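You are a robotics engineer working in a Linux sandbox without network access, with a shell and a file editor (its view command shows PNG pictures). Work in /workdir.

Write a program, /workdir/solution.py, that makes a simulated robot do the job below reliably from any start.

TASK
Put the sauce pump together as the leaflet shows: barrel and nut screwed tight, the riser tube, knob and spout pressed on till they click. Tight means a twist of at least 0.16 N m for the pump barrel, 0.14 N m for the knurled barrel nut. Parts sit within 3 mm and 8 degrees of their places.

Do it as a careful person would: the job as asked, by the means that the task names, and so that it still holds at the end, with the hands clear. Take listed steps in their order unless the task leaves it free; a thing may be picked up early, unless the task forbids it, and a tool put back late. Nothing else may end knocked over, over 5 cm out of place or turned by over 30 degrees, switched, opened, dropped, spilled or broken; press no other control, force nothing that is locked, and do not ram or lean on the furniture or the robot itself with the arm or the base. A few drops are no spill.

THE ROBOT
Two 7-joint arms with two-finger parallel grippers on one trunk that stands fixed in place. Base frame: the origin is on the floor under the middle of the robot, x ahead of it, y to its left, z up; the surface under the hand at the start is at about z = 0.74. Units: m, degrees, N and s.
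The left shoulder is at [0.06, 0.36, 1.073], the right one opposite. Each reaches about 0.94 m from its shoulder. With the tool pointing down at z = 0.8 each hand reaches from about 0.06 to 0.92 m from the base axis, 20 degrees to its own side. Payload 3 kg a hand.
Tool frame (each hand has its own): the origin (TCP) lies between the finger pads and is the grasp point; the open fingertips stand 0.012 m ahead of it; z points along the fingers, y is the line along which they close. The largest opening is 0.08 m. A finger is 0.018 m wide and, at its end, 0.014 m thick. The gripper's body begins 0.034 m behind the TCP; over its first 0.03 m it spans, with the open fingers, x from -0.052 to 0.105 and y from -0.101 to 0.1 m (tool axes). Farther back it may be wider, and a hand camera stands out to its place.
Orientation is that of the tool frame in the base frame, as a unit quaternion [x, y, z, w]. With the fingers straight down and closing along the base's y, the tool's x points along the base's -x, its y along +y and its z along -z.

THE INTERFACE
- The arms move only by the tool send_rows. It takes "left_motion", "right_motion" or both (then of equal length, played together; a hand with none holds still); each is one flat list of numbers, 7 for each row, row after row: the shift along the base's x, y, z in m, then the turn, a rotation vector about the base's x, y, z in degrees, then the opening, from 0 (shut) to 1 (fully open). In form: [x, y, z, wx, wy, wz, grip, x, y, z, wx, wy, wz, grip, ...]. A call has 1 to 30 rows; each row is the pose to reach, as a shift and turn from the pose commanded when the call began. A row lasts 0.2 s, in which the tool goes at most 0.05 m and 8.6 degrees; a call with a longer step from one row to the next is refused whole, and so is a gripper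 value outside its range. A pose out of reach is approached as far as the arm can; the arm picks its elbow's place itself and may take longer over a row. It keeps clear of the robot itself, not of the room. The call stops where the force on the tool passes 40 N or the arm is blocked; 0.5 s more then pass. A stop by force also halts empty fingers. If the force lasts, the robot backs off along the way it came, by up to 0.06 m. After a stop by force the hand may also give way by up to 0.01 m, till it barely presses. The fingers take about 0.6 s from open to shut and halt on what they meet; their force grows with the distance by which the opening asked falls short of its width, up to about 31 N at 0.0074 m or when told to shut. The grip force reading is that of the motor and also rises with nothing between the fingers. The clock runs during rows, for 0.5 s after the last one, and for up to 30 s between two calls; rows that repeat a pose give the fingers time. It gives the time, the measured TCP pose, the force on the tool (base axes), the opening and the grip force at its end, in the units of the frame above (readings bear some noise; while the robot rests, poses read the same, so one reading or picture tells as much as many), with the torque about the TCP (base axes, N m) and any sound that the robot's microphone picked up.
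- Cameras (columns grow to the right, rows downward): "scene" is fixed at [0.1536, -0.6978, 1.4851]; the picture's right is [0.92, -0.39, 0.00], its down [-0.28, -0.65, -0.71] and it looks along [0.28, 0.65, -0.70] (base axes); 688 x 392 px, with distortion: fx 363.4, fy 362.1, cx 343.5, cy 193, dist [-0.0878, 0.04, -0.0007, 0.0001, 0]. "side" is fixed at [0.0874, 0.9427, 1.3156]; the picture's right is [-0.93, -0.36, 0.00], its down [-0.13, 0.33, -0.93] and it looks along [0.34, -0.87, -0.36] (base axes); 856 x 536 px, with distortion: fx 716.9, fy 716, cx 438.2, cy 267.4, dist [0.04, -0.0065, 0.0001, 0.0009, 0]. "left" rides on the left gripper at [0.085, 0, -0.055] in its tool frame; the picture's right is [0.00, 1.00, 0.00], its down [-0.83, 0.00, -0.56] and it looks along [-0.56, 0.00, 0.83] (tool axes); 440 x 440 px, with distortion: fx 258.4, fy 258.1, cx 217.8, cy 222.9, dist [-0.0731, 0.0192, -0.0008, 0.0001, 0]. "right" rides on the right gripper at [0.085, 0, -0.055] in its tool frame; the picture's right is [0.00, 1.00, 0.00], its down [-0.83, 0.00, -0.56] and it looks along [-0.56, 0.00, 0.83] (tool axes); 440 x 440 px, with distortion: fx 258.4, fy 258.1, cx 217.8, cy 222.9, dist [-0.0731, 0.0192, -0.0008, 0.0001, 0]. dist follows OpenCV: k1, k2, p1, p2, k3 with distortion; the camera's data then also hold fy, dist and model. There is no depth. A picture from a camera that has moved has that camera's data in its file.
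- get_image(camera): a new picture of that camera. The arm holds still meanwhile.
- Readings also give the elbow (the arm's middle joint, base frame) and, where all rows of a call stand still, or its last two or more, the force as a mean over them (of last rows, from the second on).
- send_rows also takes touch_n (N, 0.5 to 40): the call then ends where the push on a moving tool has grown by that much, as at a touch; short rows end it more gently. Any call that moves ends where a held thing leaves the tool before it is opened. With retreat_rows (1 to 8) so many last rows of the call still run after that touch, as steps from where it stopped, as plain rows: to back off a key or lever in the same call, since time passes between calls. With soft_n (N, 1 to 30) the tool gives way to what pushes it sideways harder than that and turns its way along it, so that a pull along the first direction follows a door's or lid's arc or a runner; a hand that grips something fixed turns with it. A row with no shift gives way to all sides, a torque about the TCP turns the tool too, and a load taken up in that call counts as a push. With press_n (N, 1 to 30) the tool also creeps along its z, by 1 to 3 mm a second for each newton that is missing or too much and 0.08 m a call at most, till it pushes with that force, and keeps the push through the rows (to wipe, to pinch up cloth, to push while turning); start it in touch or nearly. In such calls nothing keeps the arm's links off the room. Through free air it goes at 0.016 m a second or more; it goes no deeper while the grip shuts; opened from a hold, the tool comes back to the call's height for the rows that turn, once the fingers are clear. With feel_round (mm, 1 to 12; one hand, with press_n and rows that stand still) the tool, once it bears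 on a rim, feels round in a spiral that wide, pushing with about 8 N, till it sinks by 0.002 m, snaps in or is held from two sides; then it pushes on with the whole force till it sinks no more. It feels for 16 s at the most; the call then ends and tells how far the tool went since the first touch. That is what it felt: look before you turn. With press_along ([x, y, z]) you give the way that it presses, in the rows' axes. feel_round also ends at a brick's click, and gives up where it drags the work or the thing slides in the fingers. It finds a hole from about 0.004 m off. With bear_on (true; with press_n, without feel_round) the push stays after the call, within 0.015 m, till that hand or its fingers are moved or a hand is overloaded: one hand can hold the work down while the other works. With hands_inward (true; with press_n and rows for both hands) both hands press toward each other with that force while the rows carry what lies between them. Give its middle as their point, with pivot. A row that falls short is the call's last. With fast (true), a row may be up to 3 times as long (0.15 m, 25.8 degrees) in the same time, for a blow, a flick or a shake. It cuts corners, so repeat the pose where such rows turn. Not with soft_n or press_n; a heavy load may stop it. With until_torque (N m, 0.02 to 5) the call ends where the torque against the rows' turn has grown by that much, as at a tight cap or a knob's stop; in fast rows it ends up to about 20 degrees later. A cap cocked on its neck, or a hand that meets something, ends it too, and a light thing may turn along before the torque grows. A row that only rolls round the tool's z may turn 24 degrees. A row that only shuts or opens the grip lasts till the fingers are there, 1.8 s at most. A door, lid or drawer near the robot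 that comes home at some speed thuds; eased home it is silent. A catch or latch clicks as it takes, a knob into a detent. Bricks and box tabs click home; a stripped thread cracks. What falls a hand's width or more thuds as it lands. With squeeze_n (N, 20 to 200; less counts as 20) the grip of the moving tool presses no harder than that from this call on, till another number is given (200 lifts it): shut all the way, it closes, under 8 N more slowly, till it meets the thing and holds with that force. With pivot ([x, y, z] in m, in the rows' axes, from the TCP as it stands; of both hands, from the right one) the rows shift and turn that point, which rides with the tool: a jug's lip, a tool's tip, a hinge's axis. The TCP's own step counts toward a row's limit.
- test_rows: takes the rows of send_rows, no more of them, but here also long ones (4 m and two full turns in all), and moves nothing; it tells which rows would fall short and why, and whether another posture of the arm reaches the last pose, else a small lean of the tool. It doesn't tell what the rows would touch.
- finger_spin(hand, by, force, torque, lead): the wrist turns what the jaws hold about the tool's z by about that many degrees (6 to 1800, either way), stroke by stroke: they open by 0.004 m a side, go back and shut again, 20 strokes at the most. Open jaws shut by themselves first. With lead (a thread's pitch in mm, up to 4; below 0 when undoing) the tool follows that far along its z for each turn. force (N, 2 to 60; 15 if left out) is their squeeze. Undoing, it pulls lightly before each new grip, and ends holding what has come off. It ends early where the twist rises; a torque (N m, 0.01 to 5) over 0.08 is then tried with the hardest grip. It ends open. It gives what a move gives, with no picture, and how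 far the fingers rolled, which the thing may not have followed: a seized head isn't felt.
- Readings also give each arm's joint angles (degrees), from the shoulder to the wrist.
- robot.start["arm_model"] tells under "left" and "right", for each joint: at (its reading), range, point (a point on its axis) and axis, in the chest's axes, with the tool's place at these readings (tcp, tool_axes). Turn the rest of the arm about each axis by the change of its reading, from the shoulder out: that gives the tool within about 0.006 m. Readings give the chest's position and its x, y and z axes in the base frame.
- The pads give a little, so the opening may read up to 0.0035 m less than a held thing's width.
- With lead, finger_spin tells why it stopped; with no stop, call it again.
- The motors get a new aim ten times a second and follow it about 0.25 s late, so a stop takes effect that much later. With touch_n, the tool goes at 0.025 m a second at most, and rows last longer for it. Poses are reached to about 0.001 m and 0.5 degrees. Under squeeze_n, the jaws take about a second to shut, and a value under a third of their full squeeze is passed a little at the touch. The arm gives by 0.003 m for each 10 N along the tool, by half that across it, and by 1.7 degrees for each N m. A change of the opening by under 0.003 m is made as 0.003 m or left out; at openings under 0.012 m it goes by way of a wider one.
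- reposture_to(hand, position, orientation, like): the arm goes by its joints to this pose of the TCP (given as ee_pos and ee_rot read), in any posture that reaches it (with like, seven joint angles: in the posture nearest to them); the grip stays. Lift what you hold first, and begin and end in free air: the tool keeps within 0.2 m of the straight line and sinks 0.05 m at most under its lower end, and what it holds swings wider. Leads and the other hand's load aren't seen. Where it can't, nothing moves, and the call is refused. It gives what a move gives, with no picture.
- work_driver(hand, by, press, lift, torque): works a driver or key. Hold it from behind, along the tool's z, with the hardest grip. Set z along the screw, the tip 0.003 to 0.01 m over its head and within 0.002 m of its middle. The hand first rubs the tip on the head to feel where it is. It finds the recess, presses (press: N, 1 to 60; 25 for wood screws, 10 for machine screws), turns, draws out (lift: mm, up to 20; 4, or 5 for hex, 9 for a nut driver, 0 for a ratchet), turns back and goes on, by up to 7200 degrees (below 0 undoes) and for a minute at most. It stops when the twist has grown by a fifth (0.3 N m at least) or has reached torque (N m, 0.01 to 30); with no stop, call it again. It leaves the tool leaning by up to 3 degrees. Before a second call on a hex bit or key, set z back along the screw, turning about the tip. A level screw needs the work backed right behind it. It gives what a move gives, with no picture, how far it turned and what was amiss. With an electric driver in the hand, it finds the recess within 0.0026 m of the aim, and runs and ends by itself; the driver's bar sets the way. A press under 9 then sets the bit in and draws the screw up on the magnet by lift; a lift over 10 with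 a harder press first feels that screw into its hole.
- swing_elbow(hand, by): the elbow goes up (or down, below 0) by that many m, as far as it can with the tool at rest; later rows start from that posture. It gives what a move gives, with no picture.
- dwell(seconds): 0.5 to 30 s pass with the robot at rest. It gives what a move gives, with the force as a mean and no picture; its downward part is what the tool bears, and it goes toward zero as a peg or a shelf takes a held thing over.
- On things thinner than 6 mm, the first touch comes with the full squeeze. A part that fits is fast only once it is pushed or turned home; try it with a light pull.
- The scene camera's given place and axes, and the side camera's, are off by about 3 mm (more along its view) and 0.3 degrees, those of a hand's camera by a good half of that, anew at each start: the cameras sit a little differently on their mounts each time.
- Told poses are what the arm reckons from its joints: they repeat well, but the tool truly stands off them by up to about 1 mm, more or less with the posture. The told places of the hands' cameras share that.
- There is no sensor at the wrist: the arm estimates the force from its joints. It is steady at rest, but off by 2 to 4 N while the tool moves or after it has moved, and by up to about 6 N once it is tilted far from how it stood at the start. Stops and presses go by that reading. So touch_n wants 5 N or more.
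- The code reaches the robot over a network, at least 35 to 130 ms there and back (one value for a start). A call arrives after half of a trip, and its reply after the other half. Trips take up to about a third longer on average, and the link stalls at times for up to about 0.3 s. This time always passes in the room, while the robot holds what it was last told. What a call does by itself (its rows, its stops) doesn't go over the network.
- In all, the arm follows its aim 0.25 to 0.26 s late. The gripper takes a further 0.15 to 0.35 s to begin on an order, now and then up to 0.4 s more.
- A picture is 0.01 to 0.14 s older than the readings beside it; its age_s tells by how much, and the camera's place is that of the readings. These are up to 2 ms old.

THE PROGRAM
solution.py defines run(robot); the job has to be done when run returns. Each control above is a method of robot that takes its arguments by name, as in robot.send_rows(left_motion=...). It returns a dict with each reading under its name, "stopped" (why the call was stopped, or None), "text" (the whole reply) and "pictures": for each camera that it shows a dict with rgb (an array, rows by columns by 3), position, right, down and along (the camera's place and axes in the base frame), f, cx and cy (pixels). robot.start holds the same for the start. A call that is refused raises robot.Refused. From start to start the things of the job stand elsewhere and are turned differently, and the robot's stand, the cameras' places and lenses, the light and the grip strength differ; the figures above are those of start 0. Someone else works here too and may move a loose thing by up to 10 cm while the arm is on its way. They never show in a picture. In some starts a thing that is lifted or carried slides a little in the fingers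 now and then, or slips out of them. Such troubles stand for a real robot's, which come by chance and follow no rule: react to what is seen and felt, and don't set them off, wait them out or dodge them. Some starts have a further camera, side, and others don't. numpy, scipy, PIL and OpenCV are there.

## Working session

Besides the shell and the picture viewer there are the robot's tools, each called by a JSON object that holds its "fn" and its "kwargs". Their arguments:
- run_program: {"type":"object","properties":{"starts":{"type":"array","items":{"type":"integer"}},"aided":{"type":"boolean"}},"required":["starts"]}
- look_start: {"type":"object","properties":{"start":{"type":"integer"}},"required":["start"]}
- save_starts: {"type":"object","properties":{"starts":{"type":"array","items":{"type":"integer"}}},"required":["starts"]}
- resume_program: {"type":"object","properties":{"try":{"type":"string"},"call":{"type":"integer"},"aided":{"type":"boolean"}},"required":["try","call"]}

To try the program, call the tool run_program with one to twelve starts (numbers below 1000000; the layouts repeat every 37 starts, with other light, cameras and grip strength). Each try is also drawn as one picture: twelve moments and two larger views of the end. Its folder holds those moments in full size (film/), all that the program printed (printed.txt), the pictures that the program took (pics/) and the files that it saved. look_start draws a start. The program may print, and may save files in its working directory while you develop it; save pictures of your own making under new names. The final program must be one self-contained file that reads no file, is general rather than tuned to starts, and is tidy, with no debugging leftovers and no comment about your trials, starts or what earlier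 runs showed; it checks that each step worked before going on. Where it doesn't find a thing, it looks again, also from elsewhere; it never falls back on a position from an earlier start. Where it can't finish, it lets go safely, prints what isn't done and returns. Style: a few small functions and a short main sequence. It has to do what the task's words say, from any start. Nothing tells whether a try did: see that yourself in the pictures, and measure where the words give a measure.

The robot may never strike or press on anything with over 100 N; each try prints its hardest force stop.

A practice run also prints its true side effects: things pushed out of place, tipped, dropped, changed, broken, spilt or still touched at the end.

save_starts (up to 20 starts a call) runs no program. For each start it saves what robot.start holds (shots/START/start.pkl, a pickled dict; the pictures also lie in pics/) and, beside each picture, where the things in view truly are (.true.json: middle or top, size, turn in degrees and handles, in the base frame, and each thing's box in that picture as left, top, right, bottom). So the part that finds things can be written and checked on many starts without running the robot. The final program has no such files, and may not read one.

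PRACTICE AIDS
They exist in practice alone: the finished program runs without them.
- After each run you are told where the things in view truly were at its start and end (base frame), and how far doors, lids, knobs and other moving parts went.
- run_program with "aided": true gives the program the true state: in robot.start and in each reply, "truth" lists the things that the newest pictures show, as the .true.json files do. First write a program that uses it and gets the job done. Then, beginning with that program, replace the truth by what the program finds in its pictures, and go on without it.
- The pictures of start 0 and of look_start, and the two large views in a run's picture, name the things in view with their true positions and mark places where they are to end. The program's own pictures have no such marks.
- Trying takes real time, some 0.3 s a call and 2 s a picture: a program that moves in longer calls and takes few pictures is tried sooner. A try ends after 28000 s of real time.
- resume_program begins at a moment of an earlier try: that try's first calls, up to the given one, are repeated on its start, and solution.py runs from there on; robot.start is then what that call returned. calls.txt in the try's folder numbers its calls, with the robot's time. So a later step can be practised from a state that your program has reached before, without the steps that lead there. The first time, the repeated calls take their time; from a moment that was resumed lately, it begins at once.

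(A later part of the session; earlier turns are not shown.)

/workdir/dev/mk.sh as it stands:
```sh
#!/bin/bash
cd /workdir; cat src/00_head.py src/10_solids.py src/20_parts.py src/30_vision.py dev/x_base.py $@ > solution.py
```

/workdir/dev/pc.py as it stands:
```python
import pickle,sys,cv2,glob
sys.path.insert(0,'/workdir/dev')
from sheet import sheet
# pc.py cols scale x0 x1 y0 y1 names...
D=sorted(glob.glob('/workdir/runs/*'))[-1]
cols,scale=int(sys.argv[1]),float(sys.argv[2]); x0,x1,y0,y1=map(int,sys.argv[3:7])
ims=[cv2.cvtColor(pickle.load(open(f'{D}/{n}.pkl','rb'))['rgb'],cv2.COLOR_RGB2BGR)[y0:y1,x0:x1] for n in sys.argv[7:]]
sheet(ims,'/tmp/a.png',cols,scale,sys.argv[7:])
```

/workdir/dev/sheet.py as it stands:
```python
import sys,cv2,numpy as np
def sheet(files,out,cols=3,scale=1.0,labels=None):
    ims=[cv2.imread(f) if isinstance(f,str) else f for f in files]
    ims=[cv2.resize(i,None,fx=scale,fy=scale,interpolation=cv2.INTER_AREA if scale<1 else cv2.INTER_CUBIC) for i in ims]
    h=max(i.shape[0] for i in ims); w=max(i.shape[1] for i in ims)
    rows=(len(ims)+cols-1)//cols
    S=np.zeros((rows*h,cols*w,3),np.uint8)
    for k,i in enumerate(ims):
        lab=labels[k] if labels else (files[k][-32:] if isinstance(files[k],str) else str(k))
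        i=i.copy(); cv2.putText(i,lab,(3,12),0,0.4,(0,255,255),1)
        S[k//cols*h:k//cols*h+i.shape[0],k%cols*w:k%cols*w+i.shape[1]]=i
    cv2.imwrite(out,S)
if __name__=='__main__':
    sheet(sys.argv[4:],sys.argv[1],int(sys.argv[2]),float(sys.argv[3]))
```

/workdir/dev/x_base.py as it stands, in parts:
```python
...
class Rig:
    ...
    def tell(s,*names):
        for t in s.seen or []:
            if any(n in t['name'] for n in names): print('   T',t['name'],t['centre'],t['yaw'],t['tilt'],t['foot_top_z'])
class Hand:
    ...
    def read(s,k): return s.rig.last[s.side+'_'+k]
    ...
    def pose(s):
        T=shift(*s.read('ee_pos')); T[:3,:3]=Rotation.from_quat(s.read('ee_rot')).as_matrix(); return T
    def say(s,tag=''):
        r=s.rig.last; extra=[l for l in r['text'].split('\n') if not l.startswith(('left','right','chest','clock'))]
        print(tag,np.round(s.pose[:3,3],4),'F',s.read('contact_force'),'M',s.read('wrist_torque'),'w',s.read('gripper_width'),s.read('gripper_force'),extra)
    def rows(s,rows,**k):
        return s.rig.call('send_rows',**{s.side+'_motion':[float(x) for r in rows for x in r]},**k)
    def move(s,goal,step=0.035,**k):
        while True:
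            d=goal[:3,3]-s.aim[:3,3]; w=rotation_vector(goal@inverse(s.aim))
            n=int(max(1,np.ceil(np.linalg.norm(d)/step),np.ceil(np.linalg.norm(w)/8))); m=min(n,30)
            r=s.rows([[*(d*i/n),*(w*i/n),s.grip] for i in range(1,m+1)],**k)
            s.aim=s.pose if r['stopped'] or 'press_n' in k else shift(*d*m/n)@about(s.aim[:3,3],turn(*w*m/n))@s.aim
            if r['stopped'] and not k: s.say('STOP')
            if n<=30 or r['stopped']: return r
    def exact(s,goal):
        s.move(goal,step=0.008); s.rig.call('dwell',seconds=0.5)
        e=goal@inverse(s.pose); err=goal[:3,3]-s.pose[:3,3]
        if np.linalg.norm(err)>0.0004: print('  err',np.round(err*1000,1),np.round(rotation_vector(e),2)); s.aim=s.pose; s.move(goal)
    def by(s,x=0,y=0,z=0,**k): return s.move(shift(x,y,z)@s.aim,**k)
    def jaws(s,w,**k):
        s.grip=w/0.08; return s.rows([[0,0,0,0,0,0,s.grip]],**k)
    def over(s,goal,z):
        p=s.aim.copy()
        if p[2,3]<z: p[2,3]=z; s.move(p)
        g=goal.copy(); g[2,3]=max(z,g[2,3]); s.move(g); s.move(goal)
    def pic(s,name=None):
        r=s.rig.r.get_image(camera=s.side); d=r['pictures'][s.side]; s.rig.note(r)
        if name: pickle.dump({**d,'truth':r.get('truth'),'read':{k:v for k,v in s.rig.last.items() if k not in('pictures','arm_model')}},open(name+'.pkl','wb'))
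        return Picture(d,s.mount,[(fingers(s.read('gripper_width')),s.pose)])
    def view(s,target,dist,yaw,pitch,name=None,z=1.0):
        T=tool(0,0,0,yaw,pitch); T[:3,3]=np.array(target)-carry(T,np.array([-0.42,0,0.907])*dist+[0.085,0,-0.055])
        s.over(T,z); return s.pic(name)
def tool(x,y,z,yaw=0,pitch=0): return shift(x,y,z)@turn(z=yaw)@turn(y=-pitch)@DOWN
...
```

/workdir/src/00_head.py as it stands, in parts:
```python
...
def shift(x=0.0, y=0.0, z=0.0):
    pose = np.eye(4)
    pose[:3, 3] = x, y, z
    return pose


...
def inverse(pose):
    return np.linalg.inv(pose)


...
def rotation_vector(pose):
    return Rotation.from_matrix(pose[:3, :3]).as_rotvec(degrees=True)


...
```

{"fn": "resume_program", "kwargs": {"try": "013_start0", "call": 150, "aided": true}}

```text
start 0: the program ran to its end; ended at 263 s after 45 calls; force stops 0; side effects: sp lid is still touched; picture: runs/014_start0/film.png
truly, at the start (base frame, m): valve block middle [0.467, -0.165, 0.764], turned -89.0 degrees; large valve ball middle [0.44, 0.065, 0.771], turned -90.0 degrees; small valve ball middle [0.44, -0.005, 0.767], turned -90.0 degrees; barrel seal middle [0.445, 0.133, 0.764], turned -90.0 degrees; pump lid middle [0.655, -0.375, 0.772], turned -90.0 degrees; return spring middle [0.492, 0.026, 0.78], turned 85.0 degrees; plunger middle [0.372, 0.082, 0.794], turned -152.0 degrees; portion collar middle [0.564, -0.378, 0.759], turned 162.0 degrees; portion collar middle [0.424, -0.362, 0.759], turned 162.0 degrees; pump barrel middle [0.655, 0.125, 0.798], turned -90.0 degrees; riser tube middle [0.655, 0.015, 0.821], turned -90.0 degrees; knurled barrel nut middle [0.545, -0.31, 0.762], turned -90.0 degrees; plunger knob middle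 [0.45, -0.31, 0.765], turned -90.0 degrees; sauce spout middle [0.422, -0.422, 0.761], turned -169.0 degrees; barrel board middle [0.555, 0.065, 0.757], turned -90.0 degrees; lid board middle [0.555, -0.375, 0.752], turned -90.0 degrees
truly, at the end (base frame, m): valve block middle [0.466, -0.164, 0.764], turned -91.0 degrees; pump lid middle [0.655, -0.375, 0.821], turned -90.0 degrees; return spring middle [0.492, 0.027, 0.78], turned 85.0 degrees; plunger middle [0.372, 0.082, 0.794], turned -152.0 degrees; portion collar middle [0.564, -0.378, 0.759], turned 162.0 degrees; portion collar middle [0.424, -0.362, 0.759], turned 161.0 degrees; pump barrel middle [0.466, -0.14, 0.821], turned -92.0 degrees; riser tube middle [0.465, -0.206, 0.84], turned -91.0 degrees; knurled barrel nut middle [0.545, -0.31, 0.762], turned -90.0 degrees; plunger knob middle [0.45, -0.31, 0.765], turned -90.0 degrees; sauce spout middle [0.422, -0.422, 0.761], turned -169.0 degrees; lid board middle [0.555, -0.375, 0.752], turned -90.0 degrees; sauce pump leaflet middle [0.851, -0.112, 0.873], turned -90.0 degrees; barrel board middle [0.555, 0.066, 0.757], turned -90.0 degrees
   T valve block [0.466, -0.164, 0.764] -91.0 0 [0.74, 0.788]
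   T pump barrel [0.466, -0.14, 0.821] -92.0 0 [0.776, 0.865]
   T knurled barrel nut [0.545, -0.31, 0.762] -90.0 0 [0.753, 0.771]
   T barrel board [0.555, 0.066, 0.757] -90.0 0 [0.74, 0.775]
  err [-0.2 -2.9  4.9] [ 0.34 -0.34  1.26]
grip riser [0.6546 0.0152 0.8649] F [0.6, -0.1, 0.0] M [0.04, 0.31, 0.02] w 0.0216 31.6 []
lift [0.6541 0.0146 0.9145] F [1.1, -0.2, -0.5] M [0.07, 0.12, 0.1] w 0.0216 31.0 []
   T riser tube [0.655, 0.015, 0.871] -90.0 0 [0.803, 0.94]
above [ 0.4643 -0.2071  0.9062] F [2.4, 0.6, 0.2] M [0.0, 0.38, 0.07] w 0.0216 31.4 []
   T valve block [0.466, -0.164, 0.764] -91.0 0 [0.74, 0.788]
   T riser tube [0.465, -0.208, 0.863] -90.0 0 [0.794, 0.931]
touch [ 0.4648 -0.2065  0.8973] F [1.3, 2.1, -0.2] M [-0.08, 0.36, 0.19] w 0.0216 31.1 ["stopped in row 1 (left hand): the force on the tool changed by as much as was asked; the commanded pose now lies on the row's line, as far along as the tool got"]
   T valve block [0.466, -0.164, 0.764] -91.0 0 [0.74, 0.788]
   T riser tube [0.465, -0.207, 0.854] -90.0 0 [0.786, 0.923]
push [ 0.4649 -0.2064  0.8973] F [1.3, 2.3, 2.3] M [-0.07, 0.38, 0.19] w 0.0216 31.1 []
   T riser tube [0.465, -0.207, 0.854] -90.0 0 [0.786, 0.923]
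push [ 0.465  -0.2064  0.8971] F [0.9, 3.1, 5.6] M [-0.03, 0.45, 0.17] w 0.0216 31.3 []
   T riser tube [0.465, -0.207, 0.854] -90.0 0 [0.785, 0.923]
push [ 0.4651 -0.2064  0.8969] F [1.2, 3.2, 8.2] M [0.17, 0.37, 0.14] w 0.0216 31.2 []
   T riser tube [0.465, -0.207, 0.854] -90.0 0 [0.785, 0.922]
push [ 0.4644 -0.2064  0.8896] F [2.8, 0.9, 0.6] M [0.44, 0.21, 0.05] w 0.0216 30.6 []
   T riser tube [0.465, -0.207, 0.846] -90.0 0 [0.778, 0.915]
push [ 0.4648 -0.2062  0.8883] F [2.1, 1.2, -0.1] M [0.23, 0.23, 0.01] w 0.0216 31.4 []
   T riser tube [0.465, -0.207, 0.845] -90.0 0 [0.776, 0.913]
push [ 0.4646 -0.2065  0.8859] F [0.8, 1.8, 0.2] M [0.15, 0.08, 0.0] w 0.0216 31.4 []
   T riser tube [0.465, -0.207, 0.843] -90.0 0 [0.774, 0.911]
   T valve block [0.466, -0.164, 0.764] -91.0 0 [0.74, 0.788]
   T riser tube [0.465, -0.206, 0.84] -91.0 0 [0.771, 0.908]
  err [ 0.1  0.  -0.4] [-0.16  0.   -0.16]
lid [ 0.655  -0.3753  0.7807] F [-1.0, -1.9, -0.5] M [0.14, -0.24, -0.12] w 0.0704 0.0 []
lift [ 0.6549 -0.3755  0.8296] F [-0.8, -0.4, -1.9] M [0.07, -0.04, -0.11] w 0.0704 0.1 []
   T pump lid [0.655, -0.375, 0.821] -90.0 0 [0.814, 0.828]
```

```bash
cd /workdir; cat > dev/x7.py <<'EOF'
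def run(robot):
    g=Rig(robot); L,R=g.hands['left'],g.hands['right']; R.grip=1
    big=np.array([0.4660,-0.1398,0.788]); small=np.array([0.4648,-0.2061,0.788])
    def grab(name,p,open_,yaw=0,shut=0,z=0.97,up=0.05):
        L.grip=open_/0.08; L.over(tool(*(p+[0,0,0.04]),yaw),z); L.pic('pre_'+name); L.exact(tool(*p,yaw)); L.jaws(shut); L.say('grip '+name)
        if up: L.by(z=up); L.say('lift'); return L.pic('held_'+name)
    R.move(tool(0.6,-0.45,1.0,90))
    grab('riser',np.r_[small[:2],0.771+0.112],0.05,z=0.99,up=0); g.tell('riser')
    for i in range(10):
        L.by(z=-0.0015); L.say('push'); L.pic(); g.tell('riser')
        if 'click' in g.last['text']: break
    L.by(z=0.003); L.jaws(0.05); L.say(); L.by(z=0.06); L.pic('after_riser'); g.tell('riser','block')
    L.over(tool(0.45,0.3,1.05),1.0)
    # lid: tool yaw 90 -> camera side
    c=big+[-0.0004,-0.029,0]
    R.move(tool(*c[:2],0.935,89)); R.pic('at_lid'); g.tell('lid')
    R.move(tool(*c[:2],0.90,89),touch_n=6); R.say('down'); R.pic('at_lid2'); g.tell('pump lid')
    R.move(tool(*c[:2],0.86,89),touch_n=6); R.say('down'); R.pic('at_lid3'); g.tell('pump lid','barrel','riser')
    R.jaws(0.06); R.say(); R.by(z=0.08); R.pic('after_lid'); g.tell('pump lid','barrel','riser')
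    R.move(tool(0.5,-0.45,1.05,0))
    grab('spring',np.array([0.492,0.0268,0.753+0.05]),0.05); g.tell('spring')
EOF
dev/mk.sh dev/x7.py; tail -1 runs/014_start0/calls.txt
```

```text
195 263.3 s get_image
```

{"fn": "resume_program", "kwargs": {"try": "014_start0", "call": 195, "aided": true}}

```text
start 0: the program ran to its end; ended at 316 s after 53 calls; force stops 0; side effects: sp spring is still touched; picture: runs/015_start0/film.png
truly, at the start (base frame, m): valve block middle [0.467, -0.165, 0.764], turned -89.0 degrees; large valve ball middle [0.44, 0.065, 0.771], turned -90.0 degrees; small valve ball middle [0.44, -0.005, 0.767], turned -90.0 degrees; barrel seal middle [0.445, 0.133, 0.764], turned -90.0 degrees; pump lid middle [0.655, -0.375, 0.772], turned -90.0 degrees; return spring middle [0.492, 0.026, 0.78], turned 85.0 degrees; plunger middle [0.372, 0.082, 0.794], turned -152.0 degrees; portion collar middle [0.564, -0.378, 0.759], turned 162.0 degrees; portion collar middle [0.424, -0.362, 0.759], turned 162.0 degrees; pump barrel middle [0.655, 0.125, 0.798], turned -90.0 degrees; riser tube middle [0.655, 0.015, 0.821], turned -90.0 degrees; knurled barrel nut middle [0.545, -0.31, 0.762], turned -90.0 degrees; plunger knob middle [0.45, -0.31, 0.765], turned -90.0 degrees; sauce spout middle [0.422, -0.422, 0.761], turned -169.0 degrees; barrel board middle [0.555, 0.065, 0.757], turned -90.0 degrees; lid board middle [0.555, -0.375, 0.752], turned -90.0 degrees
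truly, at the end (base frame, m): valve block middle [0.466, -0.164, 0.764], turned -91.0 degrees; pump lid middle [0.465, -0.168, 0.857], turned -91.0 degrees; return spring middle [0.492, 0.026, 0.83], turned 85.0 degrees; plunger middle [0.372, 0.082, 0.794], turned -152.0 degrees; portion collar middle [0.564, -0.378, 0.759], turned 162.0 degrees; portion collar middle [0.424, -0.362, 0.759], turned 161.0 degrees; pump barrel middle [0.466, -0.14, 0.821], turned -92.0 degrees; riser tube middle [0.465, -0.206, 0.839], turned -91.0 degrees; knurled barrel nut middle [0.545, -0.31, 0.762], turned -90.0 degrees; plunger knob middle [0.45, -0.31, 0.765], turned -90.0 degrees; sauce spout middle [0.422, -0.422, 0.761], turned -169.0 degrees; barrel board middle [0.555, 0.066, 0.757], turned -90.0 degrees; lid board middle [0.555, -0.375, 0.752], turned -90.0 degrees; sauce pump leaflet middle [0.851, -0.112, 0.873], turned -90.0 degrees
0.908]
push [ 0.4652 -0.2072  0.8828] F [-0.5, 2.8, 17.6] M [0.52, 0.17, 0.04] w 0.0216 30.7 []
   T riser tube [0.465, -0.207, 0.84] -91.0 1 [0.771, 0.908]
push [ 0.4651 -0.2064  0.8818] F [-0.9, 4.3, 17.8] M [0.41, 0.23, 0.02] w 0.0216 30.5 ['heard: snap']
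   T riser tube [0.465, -0.207, 0.839] -91.0 0 [0.77, 0.907]
push [ 0.4652 -0.2065  0.8818] F [-3.5, 7.6, 22.0] M [0.43, 0.21, 0.02] w 0.0216 30.5 []
   T riser tube [0.465, -0.207, 0.839] -91.0 0 [0.77, 0.907]
push [ 0.4652 -0.2065  0.8818] F [-4.1, 8.4, 23.7] M [0.43, 0.21, 0.01] w 0.0216 31.3 []
   T riser tube [0.465, -0.207, 0.839] -91.0 0 [0.77, 0.907]
 [ 0.465  -0.206   0.8817] F [2.2, -1.0, -0.7] M [0.23, 0.18, 0.0] w 0.0496 0.0 []
   T valve block [0.466, -0.164, 0.764] -91.0 0 [0.74, 0.788]
   T riser tube [0.465, -0.206, 0.839] -91.0 0 [0.77, 0.907]
   T pump lid [0.466, -0.168, 0.927] -91.0 1 [0.919, 0.935]
   T lid board [0.555, -0.375, 0.752] -90.0 0 [0.74, 0.765]
down [ 0.4659 -0.169   0.909 ] F [0.9, 0.3, -3.4] M [0.09, -0.01, -0.06] w 0.0704 0.0 ["stopped in row 2 (right hand): the force on the tool changed by as much as was asked; the commanded pose now lies on the row's line, as far along as the tool got"]
   T pump lid [0.466, -0.169, 0.9] -91.0 1 [0.893, 0.908]
down [ 0.4659 -0.1691  0.8659] F [-0.1, -2.4, -0.7] M [0.16, -0.07, 0.09] w 0.0704 0.1 ["stopped in row 2 (right hand): the force on the tool changed by as much as was asked; the commanded pose now lies on the row's line, as far along as the tool got"]
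   T pump lid [0.466, -0.168, 0.857] -91.0 0 [0.85, 0.864]
   T pump barrel [0.466, -0.14, 0.821] -92.0 0 [0.776, 0.865]
   T riser tube [0.465, -0.206, 0.839] -91.0 0 [0.77, 0.907]
   T knurled barrel nut [0.545, -0.31, 0.762] -90.0 0 [0.753, 0.771]
   T barrel board [0.555, 0.066, 0.757] -90.0 0 [0.74, 0.775]
 [ 0.4649 -0.1684  0.8658] F [-0.1, -1.2, -0.8] M [0.17, -0.09, 0.08] w 0.0604 0.1 []
   T pump lid [0.465, -0.168, 0.857] -91.0 0 [0.85, 0.864]
   T pump barrel [0.466, -0.14, 0.821] -92.0 0 [0.776, 0.865]
   T riser tube [0.465, -0.206, 0.839] -91.0 0 [0.77, 0.907]
   T knurled barrel nut [0.545, -0.31, 0.762] -90.0 0 [0.753, 0.771]
   T barrel board [0.555, 0.066, 0.757] -90.0 0 [0.74, 0.775]
  err [0.7 0.4 0.8] [-0.   -0.    0.11]
grip spring [0.492  0.0268 0.8036] F [-0.1, -0.7, 0.2] M [0.2, 0.0, 0.12] w 0.0308 30.9 []
lift [0.4923 0.0266 0.8527] F [2.1, -0.3, 0.2] M [0.16, 0.31, -0.07] w 0.0308 31.0 []
   T return spring [0.492, 0.026, 0.83] 85.0 0 [0.802, 0.858]
```

```bash
cd /workdir; cat > dev/x8.py <<'EOF'
def run(robot):
    g=Rig(robot); L,R=g.hands['left'],g.hands['right']
    big=np.array([0.4660,-0.1398,0.865])
    def grab(name,p,open_,yaw=0,shut=0,z=0.97,up=0.05):
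        L.grip=open_/0.08; L.over(tool(*(p+[0,0,0.04]),yaw),z); L.pic('pre_'+name); L.exact(tool(*p,yaw)); L.jaws(shut); L.say('grip '+name)
        if up: L.by(z=up); L.say('lift'); return L.pic('held_'+name)
    L.over(tool(*big+[0,0,0.056]),0.99); L.pic('at_spring'); g.tell('spring')
    L.by(z=-0.036,touch_n=6); L.say('down'); L.pic('in_spring'); g.tell('spring','pump barrel')
    if L.pose[2,3]>0.895:
        L.rows([[0,0,0,0,0,0,0]]*3,press_n=10,feel_round=3); L.say('feel'); L.aim=L.pose; L.pic(); g.tell('spring','pump barrel')
    L.jaws(0.04); L.aim=L.pose; L.by(z=0.07); L.pic('after_spring'); g.tell('spring')
    L.view(big,0.12,0,-20,'after_spring2'); g.tell('spring')
    grab('plunger',np.array([0.372,0.082,0.74+0.088]),0.04); g.tell('plunger')
    L.over(tool(*big+[0,0,0.094]),1.02); L.pic('at_plunger'); g.tell('plunger')
    L.by(z=-0.05,touch_n=6); L.say('down'); L.pic('in_plunger'); g.tell('plunger','pump barrel')
    if L.pose[2,3]>0.945:
        L.rows([[0,0,0,0,0,0,0]]*3,press_n=10,feel_round=3); L.say('feel'); L.aim=L.pose; L.pic(); g.tell('plunger','pump barrel')
    for i in range(8):
        L.by(z=-0.004,step=0.002); L.say('push'); L.pic(); g.tell('plunger','spring')
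        if L.read('contact_force')[2]>20: break
EOF
dev/mk.sh dev/x8.py; tail -1 runs/015_start0/calls.txt
```

```text
248 315.8 s get_image
```

{"fn": "resume_program", "kwargs": {"try": "015_start0", "call": 248, "aided": true}}

```text
start 0: the program ran to its end; ended at 356 s after 45 calls; force stops 0; side effects: none; picture: runs/016_start0/film.png
truly, at the start (base frame, m): valve block middle [0.467, -0.165, 0.764], turned -89.0 degrees; large valve ball middle [0.44, 0.065, 0.771], turned -90.0 degrees; small valve ball middle [0.44, -0.005, 0.767], turned -90.0 degrees; barrel seal middle [0.445, 0.133, 0.764], turned -90.0 degrees; pump lid middle [0.655, -0.375, 0.772], turned -90.0 degrees; return spring middle [0.492, 0.026, 0.78], turned 85.0 degrees; plunger middle [0.372, 0.082, 0.794], turned -152.0 degrees; portion collar middle [0.564, -0.378, 0.759], turned 162.0 degrees; portion collar middle [0.424, -0.362, 0.759], turned 162.0 degrees; pump barrel middle [0.655, 0.125, 0.798], turned -90.0 degrees; riser tube middle [0.655, 0.015, 0.821], turned -90.0 degrees; knurled barrel nut middle [0.545, -0.31, 0.762], turned -90.0 degrees; plunger knob middle [0.45, -0.31, 0.765], turned -90.0 degrees; sauce spout middle [0.422, -0.422, 0.761], turned -169.0 degrees; barrel board middle [0.555, 0.065, 0.757], turned -90.0 degrees; lid board middle [0.555, -0.375, 0.752], turned -90.0 degrees
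truly, at the end (base frame, m): valve block middle [0.466, -0.164, 0.764], turned -91.0 degrees; pump lid middle [0.465, -0.168, 0.857], turned -91.0 degrees; return spring middle [0.466, -0.14, 0.797], turned 85.0 degrees; plunger middle [0.372, 0.082, 0.794], turned -146.0 degrees; portion collar middle [0.564, -0.378, 0.759], turned 162.0 degrees; portion collar middle [0.424, -0.362, 0.759], turned 161.0 degrees; pump barrel middle [0.466, -0.14, 0.821], turned -92.0 degrees; riser tube middle [0.465, -0.206, 0.839], turned -91.0 degrees; knurled barrel nut middle [0.545, -0.31, 0.762], turned -90.0 degrees; plunger knob middle [0.45, -0.31, 0.765], turned -90.0 degrees; sauce spout middle [0.422, -0.422, 0.761], turned -169.0 degrees; barrel board middle [0.555, 0.066, 0.757], turned -90.0 degrees; lid board middle [0.555, -0.375, 0.752], turned -90.0 degrees; sauce pump leaflet middle [0.851, -0.112, 0.873], turned -90.0 degrees
0.082, 0.794] -146.0 0 [0.74, 0.848]
   T plunger knob [0.45, -0.31, 0.765] -90.0 0 [0.753, 0.777]
down [ 0.4658 -0.14    0.9088] F [1.7, -1.5, 0.0] M [0.24, 0.26, 0.14] w 0.0 23.9 []
   T plunger [0.372, 0.082, 0.794] -146.0 0 [0.74, 0.848]
   T pump barrel [0.466, -0.14, 0.821] -92.0 0 [0.776, 0.865]
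   T plunger knob [0.45, -0.31, 0.765] -90.0 0 [0.753, 0.777]
push [ 0.4661 -0.1398  0.9051] F [2.4, -1.2, 0.7] M [0.36, 0.32, 0.07] w 0.0 24.2 []
   T return spring [0.466, -0.14, 0.797] 85.0 0 [0.77, 0.825]
   T plunger [0.372, 0.082, 0.794] -146.0 0 [0.74, 0.848]
   T plunger knob [0.45, -0.31, 0.765] -90.0 0 [0.753, 0.777]
push [ 0.4664 -0.14    0.9013] F [2.3, -0.2, 0.7] M [0.26, 0.27, 0.1] w 0.0 24.2 []
   T return spring [0.466, -0.14, 0.797] 85.0 0 [0.77, 0.825]
   T plunger [0.372, 0.082, 0.794] -146.0 0 [0.74, 0.848]
   T plunger knob [0.45, -0.31, 0.765] -90.0 0 [0.753, 0.777]
push [ 0.4662 -0.1399  0.8963] F [1.0, -0.6, 1.6] M [0.2, 0.24, 0.14] w 0.0 24.9 []
   T return spring [0.466, -0.14, 0.797] 85.0 0 [0.77, 0.825]
   T plunger [0.372, 0.082, 0.794] -146.0 0 [0.74, 0.848]
   T plunger knob [0.45, -0.31, 0.765] -90.0 0 [0.753, 0.777]
push [ 0.4662 -0.1401  0.8929] F [0.7, -1.0, 1.1] M [0.31, 0.11, 0.09] w 0.0 24.6 []
   T return spring [0.466, -0.14, 0.797] 85.0 0 [0.77, 0.825]
   T plunger [0.372, 0.082, 0.794] -146.0 0 [0.74, 0.848]
   T plunger knob [0.45, -0.31, 0.765] -90.0 0 [0.753, 0.777]
push [ 0.4663 -0.1399  0.889 ] F [1.5, 0.5, 0.4] M [0.21, 0.15, 0.06] w 0.0 23.8 []
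   T return spring [0.466, -0.14, 0.797] 85.0 0 [0.77, 0.825]
   T plunger [0.372, 0.082, 0.794] -146.0 0 [0.74, 0.848]
   T plunger knob [0.45, -0.31, 0.765] -90.0 0 [0.753, 0.777]
push [ 0.4664 -0.1401  0.8857] F [1.0, -0.4, 1.0] M [0.25, 0.16, 0.1] w 0.0 24.4 []
   T return spring [0.466, -0.14, 0.797] 85.0 0 [0.77, 0.825]
   T plunger [0.372, 0.082, 0.794] -146.0 0 [0.74, 0.848]
   T plunger knob [0.45, -0.31, 0.765] -90.0 0 [0.753, 0.777]
push [ 0.4661 -0.1399  0.8812] F [1.7, -0.8, 1.2] M [0.23, 0.18, -0.07] w 0.0 24.0 []
   T return spring [0.466, -0.14, 0.797] 85.0 0 [0.77, 0.825]
   T plunger [0.372, 0.082, 0.794] -146.0 0 [0.74, 0.848]
   T plunger knob [0.45, -0.31, 0.765] -90.0 0 [0.753, 0.777]
push [ 0.4662 -0.1396  0.8773] F [1.2, -2.1, 0.6] M [0.31, 0.17, -0.04] w 0.0 24.5 []
   T return spring [0.466, -0.14, 0.797] 85.0 0 [0.77, 0.825]
   T plunger [0.372, 0.082, 0.794] -146.0 0 [0.74, 0.848]
   T plunger knob [0.45, -0.31, 0.765] -90.0 0 [0.753, 0.777]
```

```bash
cd /workdir; grep -v -e knob runs/016_start0/printed.txt | cut -c1-330
```

```text
   T return spring [0.466, -0.14, 0.899] 85.0 0 [0.871, 0.926]
down [ 0.4658 -0.1397  0.8852] F [1.2, -1.3, 0.2] M [0.23, 0.21, 0.0] w 0.0308 30.9 []
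   T return spring [0.466, -0.14, 0.862] 85.0 0 [0.835, 0.89]
   T pump barrel [0.466, -0.14, 0.821] -92.0 0 [0.776, 0.865]
   T return spring [0.466, -0.14, 0.797] 85.0 0 [0.77, 0.825]
   T return spring [0.466, -0.14, 0.797] 85.0 0 [0.77, 0.825]
  err [ 0.3  0.  -0.6] [ 0.11 -0.   -0.34]
grip plunger [0.3719 0.082  0.8275] F [0.3, -0.8, 0.7] M [0.17, 0.18, -0.05] w 0.0134 30.8 []
STOP [0.3721 0.0823 0.8777] F [-0.4, -0.9, -0.8] M [0.13, 0.07, -0.01] w 0.0 24.1 ['stopped in row 2 (left hand): the held thing left the tool; the commanded pose is now the measured one']
lift [0.3721 0.0823 0.8777] F [-0.4, -0.9, -0.8] M [0.13, 0.07, -0.01] w 0.0 24.1 ['stopped in row 2 (left hand): the held thing left the tool; the commanded pose is now the measured one']
   T plunger [0.372, 0.082, 0.794] -146.0 0 [0.74, 0.848]
   T plunger [0.372, 0.082, 0.794] -146.0 0 [0.74, 0.848]
down [ 0.4658 -0.14    0.9088] F [1.7, -1.5, 0.0] M [0.24, 0.26, 0.14] w 0.0 23.9 []
   T plunger [0.372, 0.082, 0.794] -146.0 0 [0.74, 0.848]
   T pump barrel [0.466, -0.14, 0.821] -92.0 0 [0.776, 0.865]
push [ 0.4661 -0.1398  0.9051] F [2.4, -1.2, 0.7] M [0.36, 0.32, 0.07] w 0.0 24.2 []
   T return spring [0.466, -0.14, 0.797] 85.0 0 [0.77, 0.825]
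   T plunger [0.372, 0.082, 0.794] -146.0 0 [0.74, 0.848]
push [ 0.4664 -0.14    0.9013] F [2.3, -0.2, 0.7] M [0.26, 0.27, 0.1] w 0.0 24.2 []
   T return spring [0.466, -0.14, 0.797] 85.0 0 [0.77, 0.825]
   T plunger [0.372, 0.082, 0.794] -146.0 0 [0.74, 0.848]
push [ 0.4662 -0.1399  0.8963] F [1.0, -0.6, 1.6] M [0.2, 0.24, 0.14] w 0.0 24.9 []
   T return spring [0.466, -0.14, 0.797] 85.0 0 [0.77, 0.825]
   T plunger [0.372, 0.082, 0.794] -146.0 0 [0.74, 0.848]
push [ 0.4662 -0.1401  0.8929] F [0.7, -1.0, 1.1] M [0.31, 0.11, 0.09] w 0.0 24.6 []
   T return spring [0.466, -0.14, 0.797] 85.0 0 [0.77, 0.825]
   T plunger [0.372, 0.082, 0.794] -146.0 0 [0.74, 0.848]
push [ 0.4663 -0.1399  0.889 ] F [1.5, 0.5, 0.4] M [0.21, 0.15, 0.06] w 0.0 23.8 []
   T return spring [0.466, -0.14, 0.797] 85.0 0 [0.77, 0.825]
   T plunger [0.372, 0.082, 0.794] -146.0 0 [0.74, 0.848]
push [ 0.4664 -0.1401  0.8857] F [1.0, -0.4, 1.0] M [0.25, 0.16, 0.1] w 0.0 24.4 []
   T return spring [0.466, -0.14, 0.797] 85.0 0 [0.77, 0.825]
   T plunger [0.372, 0.082, 0.794] -146.0 0 [0.74, 0.848]
push [ 0.4661 -0.1399  0.8812] F [1.7, -0.8, 1.2] M [0.23, 0.18, -0.07] w 0.0 24.0 []
   T return spring [0.466, -0.14, 0.797] 85.0 0 [0.77, 0.825]
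   T plunger [0.372, 0.082, 0.794] -146.0 0 [0.74, 0.848]
push [ 0.4662 -0.1396  0.8773] F [1.2, -2.1, 0.6] M [0.31, 0.17, -0.04] w 0.0 24.5 []
   T return spring [0.466, -0.14, 0.797] 85.0 0 [0.77, 0.825]
   T plunger [0.372, 0.082, 0.794] -146.0 0 [0.74, 0.848]
```

```bash
cd /workdir; cat > dev/x9.py <<'EOF'
def run(robot):
    g=Rig(robot); L,R=g.hands['left'],g.hands['right']
    big=np.array([0.4660,-0.1398,0.865])
    def grab(name,p,open_,yaw=0,shut=0,z=0.97,up=0.05):
        L.grip=open_/0.08; L.over(tool(*(p+[0,0,0.04]),yaw),z); L.pic('pre_'+name); L.exact(tool(*p,yaw)); L.jaws(shut); L.say('grip '+name)
        if up: L.by(z=up); L.say('lift'); return L.pic('held_'+name)
    def tell(*n):
        for t in g.seen:
            if t['name'] in n: print('   T',t['name'],t['centre'],t['yaw'],t['tilt'],t['foot_top_z'])
    grab('plunger',np.array([0.372,0.082,0.74+0.088]),0.04); tell('plunger')
    if L.read('gripper_width')<0.01: return
    L.over(tool(*big+[0,0,0.094]),1.02); L.pic('at_plunger'); tell('plunger')
    L.by(z=-0.05,touch_n=6); L.say('down'); L.pic('in_plunger'); tell('plunger','pump barrel')
    if L.pose[2,3]>0.945:
        L.rows([[0,0,0,0,0,0,0]]*3,press_n=10,feel_round=3); L.say('feel'); L.aim=L.pose; L.pic(); tell('plunger','pump barrel')
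    for i in range(8):
        L.by(z=-0.004,step=0.002); L.say('push'); L.pic(); tell('plunger','return spring')
        if L.read('contact_force')[2]>20: break
EOF
dev/mk.sh dev/x9.py; tail -1 runs/016_start0/calls.txt
```

```text
293 356.3 s get_image
```

{"fn": "resume_program", "kwargs": {"try": "016_start0", "call": 293, "aided": true}}

```text
start 0: the program ran to its end; ended at 367 s after 10 calls; force stops 0; side effects: none; picture: runs/017_start0/film.png
truly, at the start (base frame, m): valve block middle [0.467, -0.165, 0.764], turned -89.0 degrees; large valve ball middle [0.44, 0.065, 0.771], turned -90.0 degrees; small valve ball middle [0.44, -0.005, 0.767], turned -90.0 degrees; barrel seal middle [0.445, 0.133, 0.764], turned -90.0 degrees; pump lid middle [0.655, -0.375, 0.772], turned -90.0 degrees; return spring middle [0.492, 0.026, 0.78], turned 85.0 degrees; plunger middle [0.372, 0.082, 0.794], turned -152.0 degrees; portion collar middle [0.564, -0.378, 0.759], turned 162.0 degrees; portion collar middle [0.424, -0.362, 0.759], turned 162.0 degrees; pump barrel middle [0.655, 0.125, 0.798], turned -90.0 degrees; riser tube middle [0.655, 0.015, 0.821], turned -90.0 degrees; knurled barrel nut middle [0.545, -0.31, 0.762], turned -90.0 degrees; plunger knob middle [0.45, -0.31, 0.765], turned -90.0 degrees; sauce spout middle [0.422, -0.422, 0.761], turned -169.0 degrees; barrel board middle [0.555, 0.065, 0.757], turned -90.0 degrees; lid board middle [0.555, -0.375, 0.752], turned -90.0 degrees
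truly, at the end (base frame, m): valve block middle [0.466, -0.164, 0.764], turned -91.0 degrees; pump lid middle [0.465, -0.169, 0.857], turned -91.0 degrees; return spring middle [0.466, -0.14, 0.797], turned 84.0 degrees; plunger middle [0.467, -0.14, 0.879], turned -151.0 degrees; portion collar middle [0.564, -0.378, 0.759], turned 162.0 degrees; portion collar middle [0.424, -0.362, 0.759], turned 161.0 degrees; pump barrel middle [0.466, -0.14, 0.821], turned -92.0 degrees; riser tube middle [0.465, -0.206, 0.839], turned -91.0 degrees; knurled barrel nut middle [0.545, -0.31, 0.762], turned -90.0 degrees; plunger knob middle [0.45, -0.31, 0.765], turned -90.0 degrees; sauce spout middle [0.422, -0.422, 0.761], turned -169.0 degrees; barrel board middle [0.555, 0.066, 0.757], turned -90.0 degrees; lid board middle [0.555, -0.375, 0.752], turned -90.0 degrees
  err [ 2.4 -0.7 17.9] [-0.34 -0.46  0.11]
grip plunger [0.3717 0.0817 0.8282] F [-0.9, 0.0, -0.9] M [0.07, 0.18, -0.05] w 0.0 21.8 []
lift [0.3716 0.082  0.8784] F [1.9, -0.8, 0.0] M [0.19, 0.24, 0.16] w 0.0 21.8 []
   T plunger [0.467, -0.14, 0.879] -151.0 0 [0.825, 0.933]
```

```bash
cd /workdir; cat >> dev/x_base.py <<'EOF'
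def tell(g,*n):
    for t in g.seen:
        if t['name'] in n: print('   T',t['name'],t['centre'],t['yaw'],t['tilt'],t['foot_top_z'])
def grab(L,name,p,open_,yaw=0,shut=0,z=0.97,up=0.05):
    L.grip=open_/0.08; L.over(tool(*(p+[0,0,0.04]),yaw),z); L.pic('pre_'+name); L.exact(tool(*p,yaw)); L.jaws(shut); L.say('grip '+name)
    if up: L.by(z=up); L.say('lift'); return L.pic('held_'+name)
EOF
cat > dev/x10.py <<'EOF'
def run(robot):
    g=Rig(robot); L,R=g.hands['left'],g.hands['right']
    big=np.array([0.4662,-0.1400,0.865])
    L.grip=0; L.over(tool(*big+[0,0,0.09]),1.0); L.pic('over_plunger'); tell(g,'plunger','return spring')
    L.by(z=-0.02,touch_n=6); L.say('touch')
    for i in range(5):
        L.by(z=-0.002,step=0.002); L.say('push'); L.pic(); tell(g,'plunger','return spring')
        if L.read('contact_force')[2]>22: break
    L.by(z=0.05); L.move(tool(0.45,0.3,1.05))
    grab(R,'nut',np.array([0.545,-0.31,0.775]),0.07); tell(g,'knurled barrel nut')
    R.over(tool(*big+[0,0,0.095]),1.0); R.pic('at_nut'); tell(g,'knurled barrel nut','plunger')
    R.by(z=-0.057,touch_n=6); R.say('down'); R.pic('on_nut'); tell(g,'knurled barrel nut','plunger')
    R.jaws(0.06); R.say('drop'); R.pic('drop_nut'); tell(g,'knurled barrel nut','plunger'); R.by(z=0.06)
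    R.view(big,0.15,0,35,'nutA'); R.view(big,0.15,60,45,'nutB');tell(g,'knurled barrel nut','plunger')
EOF
dev/mk.sh dev/x10.py; tail -1 runs/017_start0/calls.txt
```

```text
303 367.0 s get_image
```

{"fn": "resume_program", "kwargs": {"try": "017_start0", "call": 303, "aided": true}}

```text
start 0: the program ran to its end; ended at 411 s after 43 calls; force stops 0; side effects: none; picture: runs/018_start0/film.png
truly, at the start (base frame, m): valve block middle [0.467, -0.165, 0.764], turned -89.0 degrees; large valve ball middle [0.44, 0.065, 0.771], turned -90.0 degrees; small valve ball middle [0.44, -0.005, 0.767], turned -90.0 degrees; barrel seal middle [0.445, 0.133, 0.764], turned -90.0 degrees; pump lid middle [0.655, -0.375, 0.772], turned -90.0 degrees; return spring middle [0.492, 0.026, 0.78], turned 85.0 degrees; plunger middle [0.372, 0.082, 0.794], turned -152.0 degrees; portion collar middle [0.564, -0.378, 0.759], turned 162.0 degrees; portion collar middle [0.424, -0.362, 0.759], turned 162.0 degrees; pump barrel middle [0.655, 0.125, 0.798], turned -90.0 degrees; riser tube middle [0.655, 0.015, 0.821], turned -90.0 degrees; knurled barrel nut middle [0.545, -0.31, 0.762], turned -90.0 degrees; plunger knob middle [0.45, -0.31, 0.765], turned -90.0 degrees; sauce spout middle [0.422, -0.422, 0.761], turned -169.0 degrees; barrel board middle [0.555, 0.065, 0.757], turned -90.0 degrees; lid board middle [0.555, -0.375, 0.752], turned -90.0 degrees
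truly, at the end (base frame, m): valve block middle [0.466, -0.164, 0.764], turned -91.0 degrees; pump lid middle [0.465, -0.169, 0.857], turned -91.0 degrees; plunger middle [0.467, -0.14, 0.879], turned -151.0 degrees; portion collar middle [0.564, -0.378, 0.759], turned 162.0 degrees; portion collar middle [0.424, -0.362, 0.759], turned 161.0 degrees; pump barrel middle [0.466, -0.14, 0.821], turned -92.0 degrees; riser tube middle [0.465, -0.206, 0.839], turned -91.0 degrees; knurled barrel nut middle [0.466, -0.14, 0.869], turned -90.0 degrees; plunger knob middle [0.45, -0.31, 0.765], turned -90.0 degrees; sauce spout middle [0.422, -0.422, 0.761], turned -169.0 degrees; lid board middle [0.555, -0.375, 0.752], turned -90.0 degrees; barrel board middle [0.555, 0.066, 0.757], turned -90.0 degrees; sauce pump leaflet middle [0.851, -0.112, 0.873], turned -90.0 degrees
   T plunger [0.467, -0.14, 0.879] -151.0 0 [0.825, 0.933]
touch [ 0.4666 -0.1408  0.945 ] F [2.8, 0.2, 0.3] M [0.1, 0.44, 0.04] w 0.0 22.1 ["stopped in row 1 (left hand): the force on the tool changed by as much as was asked; the commanded pose now lies on the row's line, as far along as the tool got"]
push [ 0.4662 -0.1408  0.945 ] F [3.4, 0.2, 4.6] M [0.11, 0.46, 0.05] w 0.0 21.8 []
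   T plunger [0.466, -0.14, 0.879] -151.0 0 [0.825, 0.933]
push [ 0.4668 -0.1406  0.945 ] F [0.3, 0.4, 8.8] M [0.17, 0.28, 0.0] w 0.0 22.1 []
   T plunger [0.467, -0.14, 0.879] -151.0 0 [0.825, 0.933]
push [ 0.4666 -0.1408  0.9449] F [0.6, 1.0, 11.8] M [0.15, 0.3, 0.02] w 0.0 22.6 []
   T plunger [0.467, -0.14, 0.879] -151.0 0 [0.825, 0.933]
push [ 0.4672 -0.1412  0.945 ] F [0.2, 2.1, 15.0] M [0.16, 0.27, -0.03] w 0.0 21.7 []
   T plunger [0.467, -0.141, 0.879] -151.0 0 [0.825, 0.933]
push [ 0.4671 -0.1413  0.9449] F [-0.7, 2.2, 18.4] M [0.11, 0.19, 0.01] w 0.0 21.9 []
   T plunger [0.467, -0.141, 0.879] -151.0 0 [0.825, 0.933]
  err [0.5 0.2 0.1] [ 0. -0.  0.]
grip nut [ 0.5453 -0.3102  0.775 ] F [2.2, -0.8, 1.4] M [0.11, 0.15, -0.12] w 0.0496 30.6 []
lift [ 0.5448 -0.3106  0.8252] F [0.5, -1.4, 0.5] M [0.17, 0.04, -0.13] w 0.0496 31.5 []
   T knurled barrel nut [0.544, -0.311, 0.812] -90.0 0 [0.803, 0.821]
   T plunger [0.467, -0.14, 0.879] -151.0 0 [0.825, 0.933]
   T knurled barrel nut [0.467, -0.14, 0.948] -90.0 0 [0.939, 0.957]
down [ 0.4663 -0.1398  0.9034] F [0.1, -1.0, -1.8] M [0.31, -0.12, -0.02] w 0.0496 30.4 []
   T plunger [0.467, -0.14, 0.879] -151.0 0 [0.825, 0.933]
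   T knurled barrel nut [0.466, -0.14, 0.89] -90.0 0 [0.881, 0.899]
drop [ 0.4664 -0.1398  0.9035] F [0.2, -0.6, -0.1] M [0.27, -0.16, -0.03] w 0.0596 0.2 []
   T plunger [0.467, -0.14, 0.879] -151.0 0 [0.825, 0.933]
   T knurled barrel nut [0.466, -0.14, 0.869] -90.0 0 [0.86, 0.878]
   T plunger [0.467, -0.14, 0.879] -151.0 0 [0.825, 0.933]
   T knurled barrel nut [0.466, -0.14, 0.869] -90.0 0 [0.86, 0.878]
```

```bash
cd /workdir; cut -c1-330 runs/018_start0/printed.txt | head -24; python dev/pc.py 3 1 0 440 0 440 over_plunger at_nut on_nut drop_nut nutA nutB
```

```text
   T plunger [0.467, -0.14, 0.879] -151.0 0 [0.825, 0.933]
touch [ 0.4666 -0.1408  0.945 ] F [2.8, 0.2, 0.3] M [0.1, 0.44, 0.04] w 0.0 22.1 ["stopped in row 1 (left hand): the force on the tool changed by as much as was asked; the commanded pose now lies on the row's line, as far along as the tool got"]
push [ 0.4662 -0.1408  0.945 ] F [3.4, 0.2, 4.6] M [0.11, 0.46, 0.05] w 0.0 21.8 []
   T plunger [0.466, -0.14, 0.879] -151.0 0 [0.825, 0.933]
push [ 0.4668 -0.1406  0.945 ] F [0.3, 0.4, 8.8] M [0.17, 0.28, 0.0] w 0.0 22.1 []
   T plunger [0.467, -0.14, 0.879] -151.0 0 [0.825, 0.933]
push [ 0.4666 -0.1408  0.9449] F [0.6, 1.0, 11.8] M [0.15, 0.3, 0.02] w 0.0 22.6 []
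   T plunger [0.467, -0.14, 0.879] -151.0 0 [0.825, 0.933]
push [ 0.4672 -0.1412  0.945 ] F [0.2, 2.1, 15.0] M [0.16, 0.27, -0.03] w 0.0 21.7 []
   T plunger [0.467, -0.141, 0.879] -151.0 0 [0.825, 0.933]
push [ 0.4671 -0.1413  0.9449] F [-0.7, 2.2, 18.4] M [0.11, 0.19, 0.01] w 0.0 21.9 []
   T plunger [0.467, -0.141, 0.879] -151.0 0 [0.825, 0.933]
  err [0.5 0.2 0.1] [ 0. -0.  0.]
grip nut [ 0.5453 -0.3102  0.775 ] F [2.2, -0.8, 1.4] M [0.11, 0.15, -0.12] w 0.0496 30.6 []
lift [ 0.5448 -0.3106  0.8252] F [0.5, -1.4, 0.5] M [0.17, 0.04, -0.13] w 0.0496 31.5 []
   T knurled barrel nut [0.544, -0.311, 0.812] -90.0 0 [0.803, 0.821]
   T plunger [0.467, -0.14, 0.879] -151.0 0 [0.825, 0.933]
   T knurled barrel nut [0.467, -0.14, 0.948] -90.0 0 [0.939, 0.957]
down [ 0.4663 -0.1398  0.9034] F [0.1, -1.0, -1.8] M [0.31, -0.12, -0.02] w 0.0496 30.4 []
   T plunger [0.467, -0.14, 0.879] -151.0 0 [0.825, 0.933]
   T knurled barrel nut [0.466, -0.14, 0.89] -90.0 0 [0.881, 0.899]
drop [ 0.4664 -0.1398  0.9035] F [0.2, -0.6, -0.1] M [0.27, -0.16, -0.03] w 0.0596 0.2 []
   T plunger [0.467, -0.14, 0.879] -151.0 0 [0.825, 0.933]
   T knurled barrel nut [0.466, -0.14, 0.869] -90.0 0 [0.86, 0.878]
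```

View /tmp/a.png

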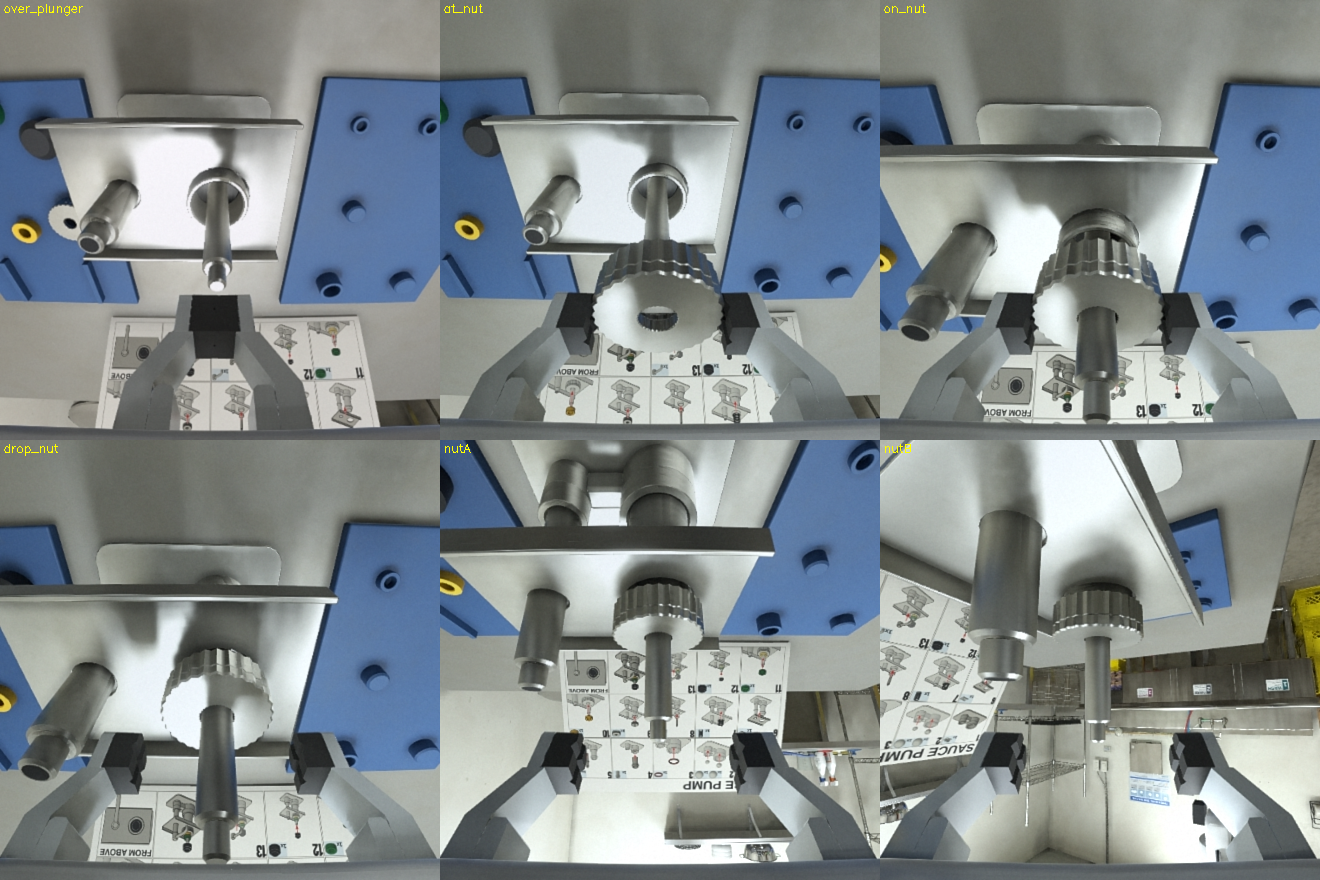

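```bash
cd /workdir; cat > dev/x11.py <<'EOF'
def run(robot):
    g=Rig(robot); L,R=g.hands['left'],g.hands['right']
    c=np.array([0.4662,-0.1400,0.875])
    R.pic(); tell(g,'plunger','knurled barrel nut','pump barrel')
    G=lambda az,z,back=0:tool(c[0],c[1],z,az,-44)@shift(z=-0.006-back)
    R.grip=0.062/0.08
    R.move(tool(0.45,-0.14,1.05,90)); R.move(tool(0.42,-0.14,1.02,160,-44)); print(R.read('joint angles'))
    R.move(G(160,0.875,0.09)); R.move(G(160,0.875,0.02)); R.pic('n0')
    def test(h,goals):
        rows=[[*(T[:3,3]-h.aim[:3,3]),*rotation_vector(T@inverse(h.aim)),h.grip] for T in goals]
        r=robot.test_rows(**{h.side+'_motion':[float(x) for r in rows for x in r]}); print({k:v for k,v in r.items() if k!='pictures'})
    test(R,[G(a,0.875) for a in range(160,-10,-10)])
    R.move(G(160,0.875),touch_n=6); R.say('at'); R.pic('n1')
    z=0.875
    for k in range(4):
        R.jaws(0); R.say('grip')
        rows=[[*(T[:3,3]-R.aim[:3,3]),*rotation_vector(T@inverse(R.aim)),0] for T in [G(a,z-(160-a)/360*0.002) for a in range(154,69,-6)]]
        R.rows(rows,until_torque=0.4); R.say('turned'); R.aim=G(70,z-0.0005); print(R.read('joint angles')); R.pic(f'n{k+2}'); tell(g,'plunger','knurled barrel nut','valve block','pump lid')
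        if g.last['stopped']: return
        z-=0.0005
        R.jaws(0.058)
        R.rows([[*(T[:3,3]-R.aim[:3,3]),*rotation_vector(T@inverse(R.aim)),R.grip] for T in [G(a,z) for a in range(76,161,6)]]); R.aim=G(160,z); R.say('back'); print(R.read('joint angles'))
EOF
dev/mk.sh dev/x11.py; tail -1 runs/018_start0/calls.txt
```

```text
346 410.6 s get_image
```

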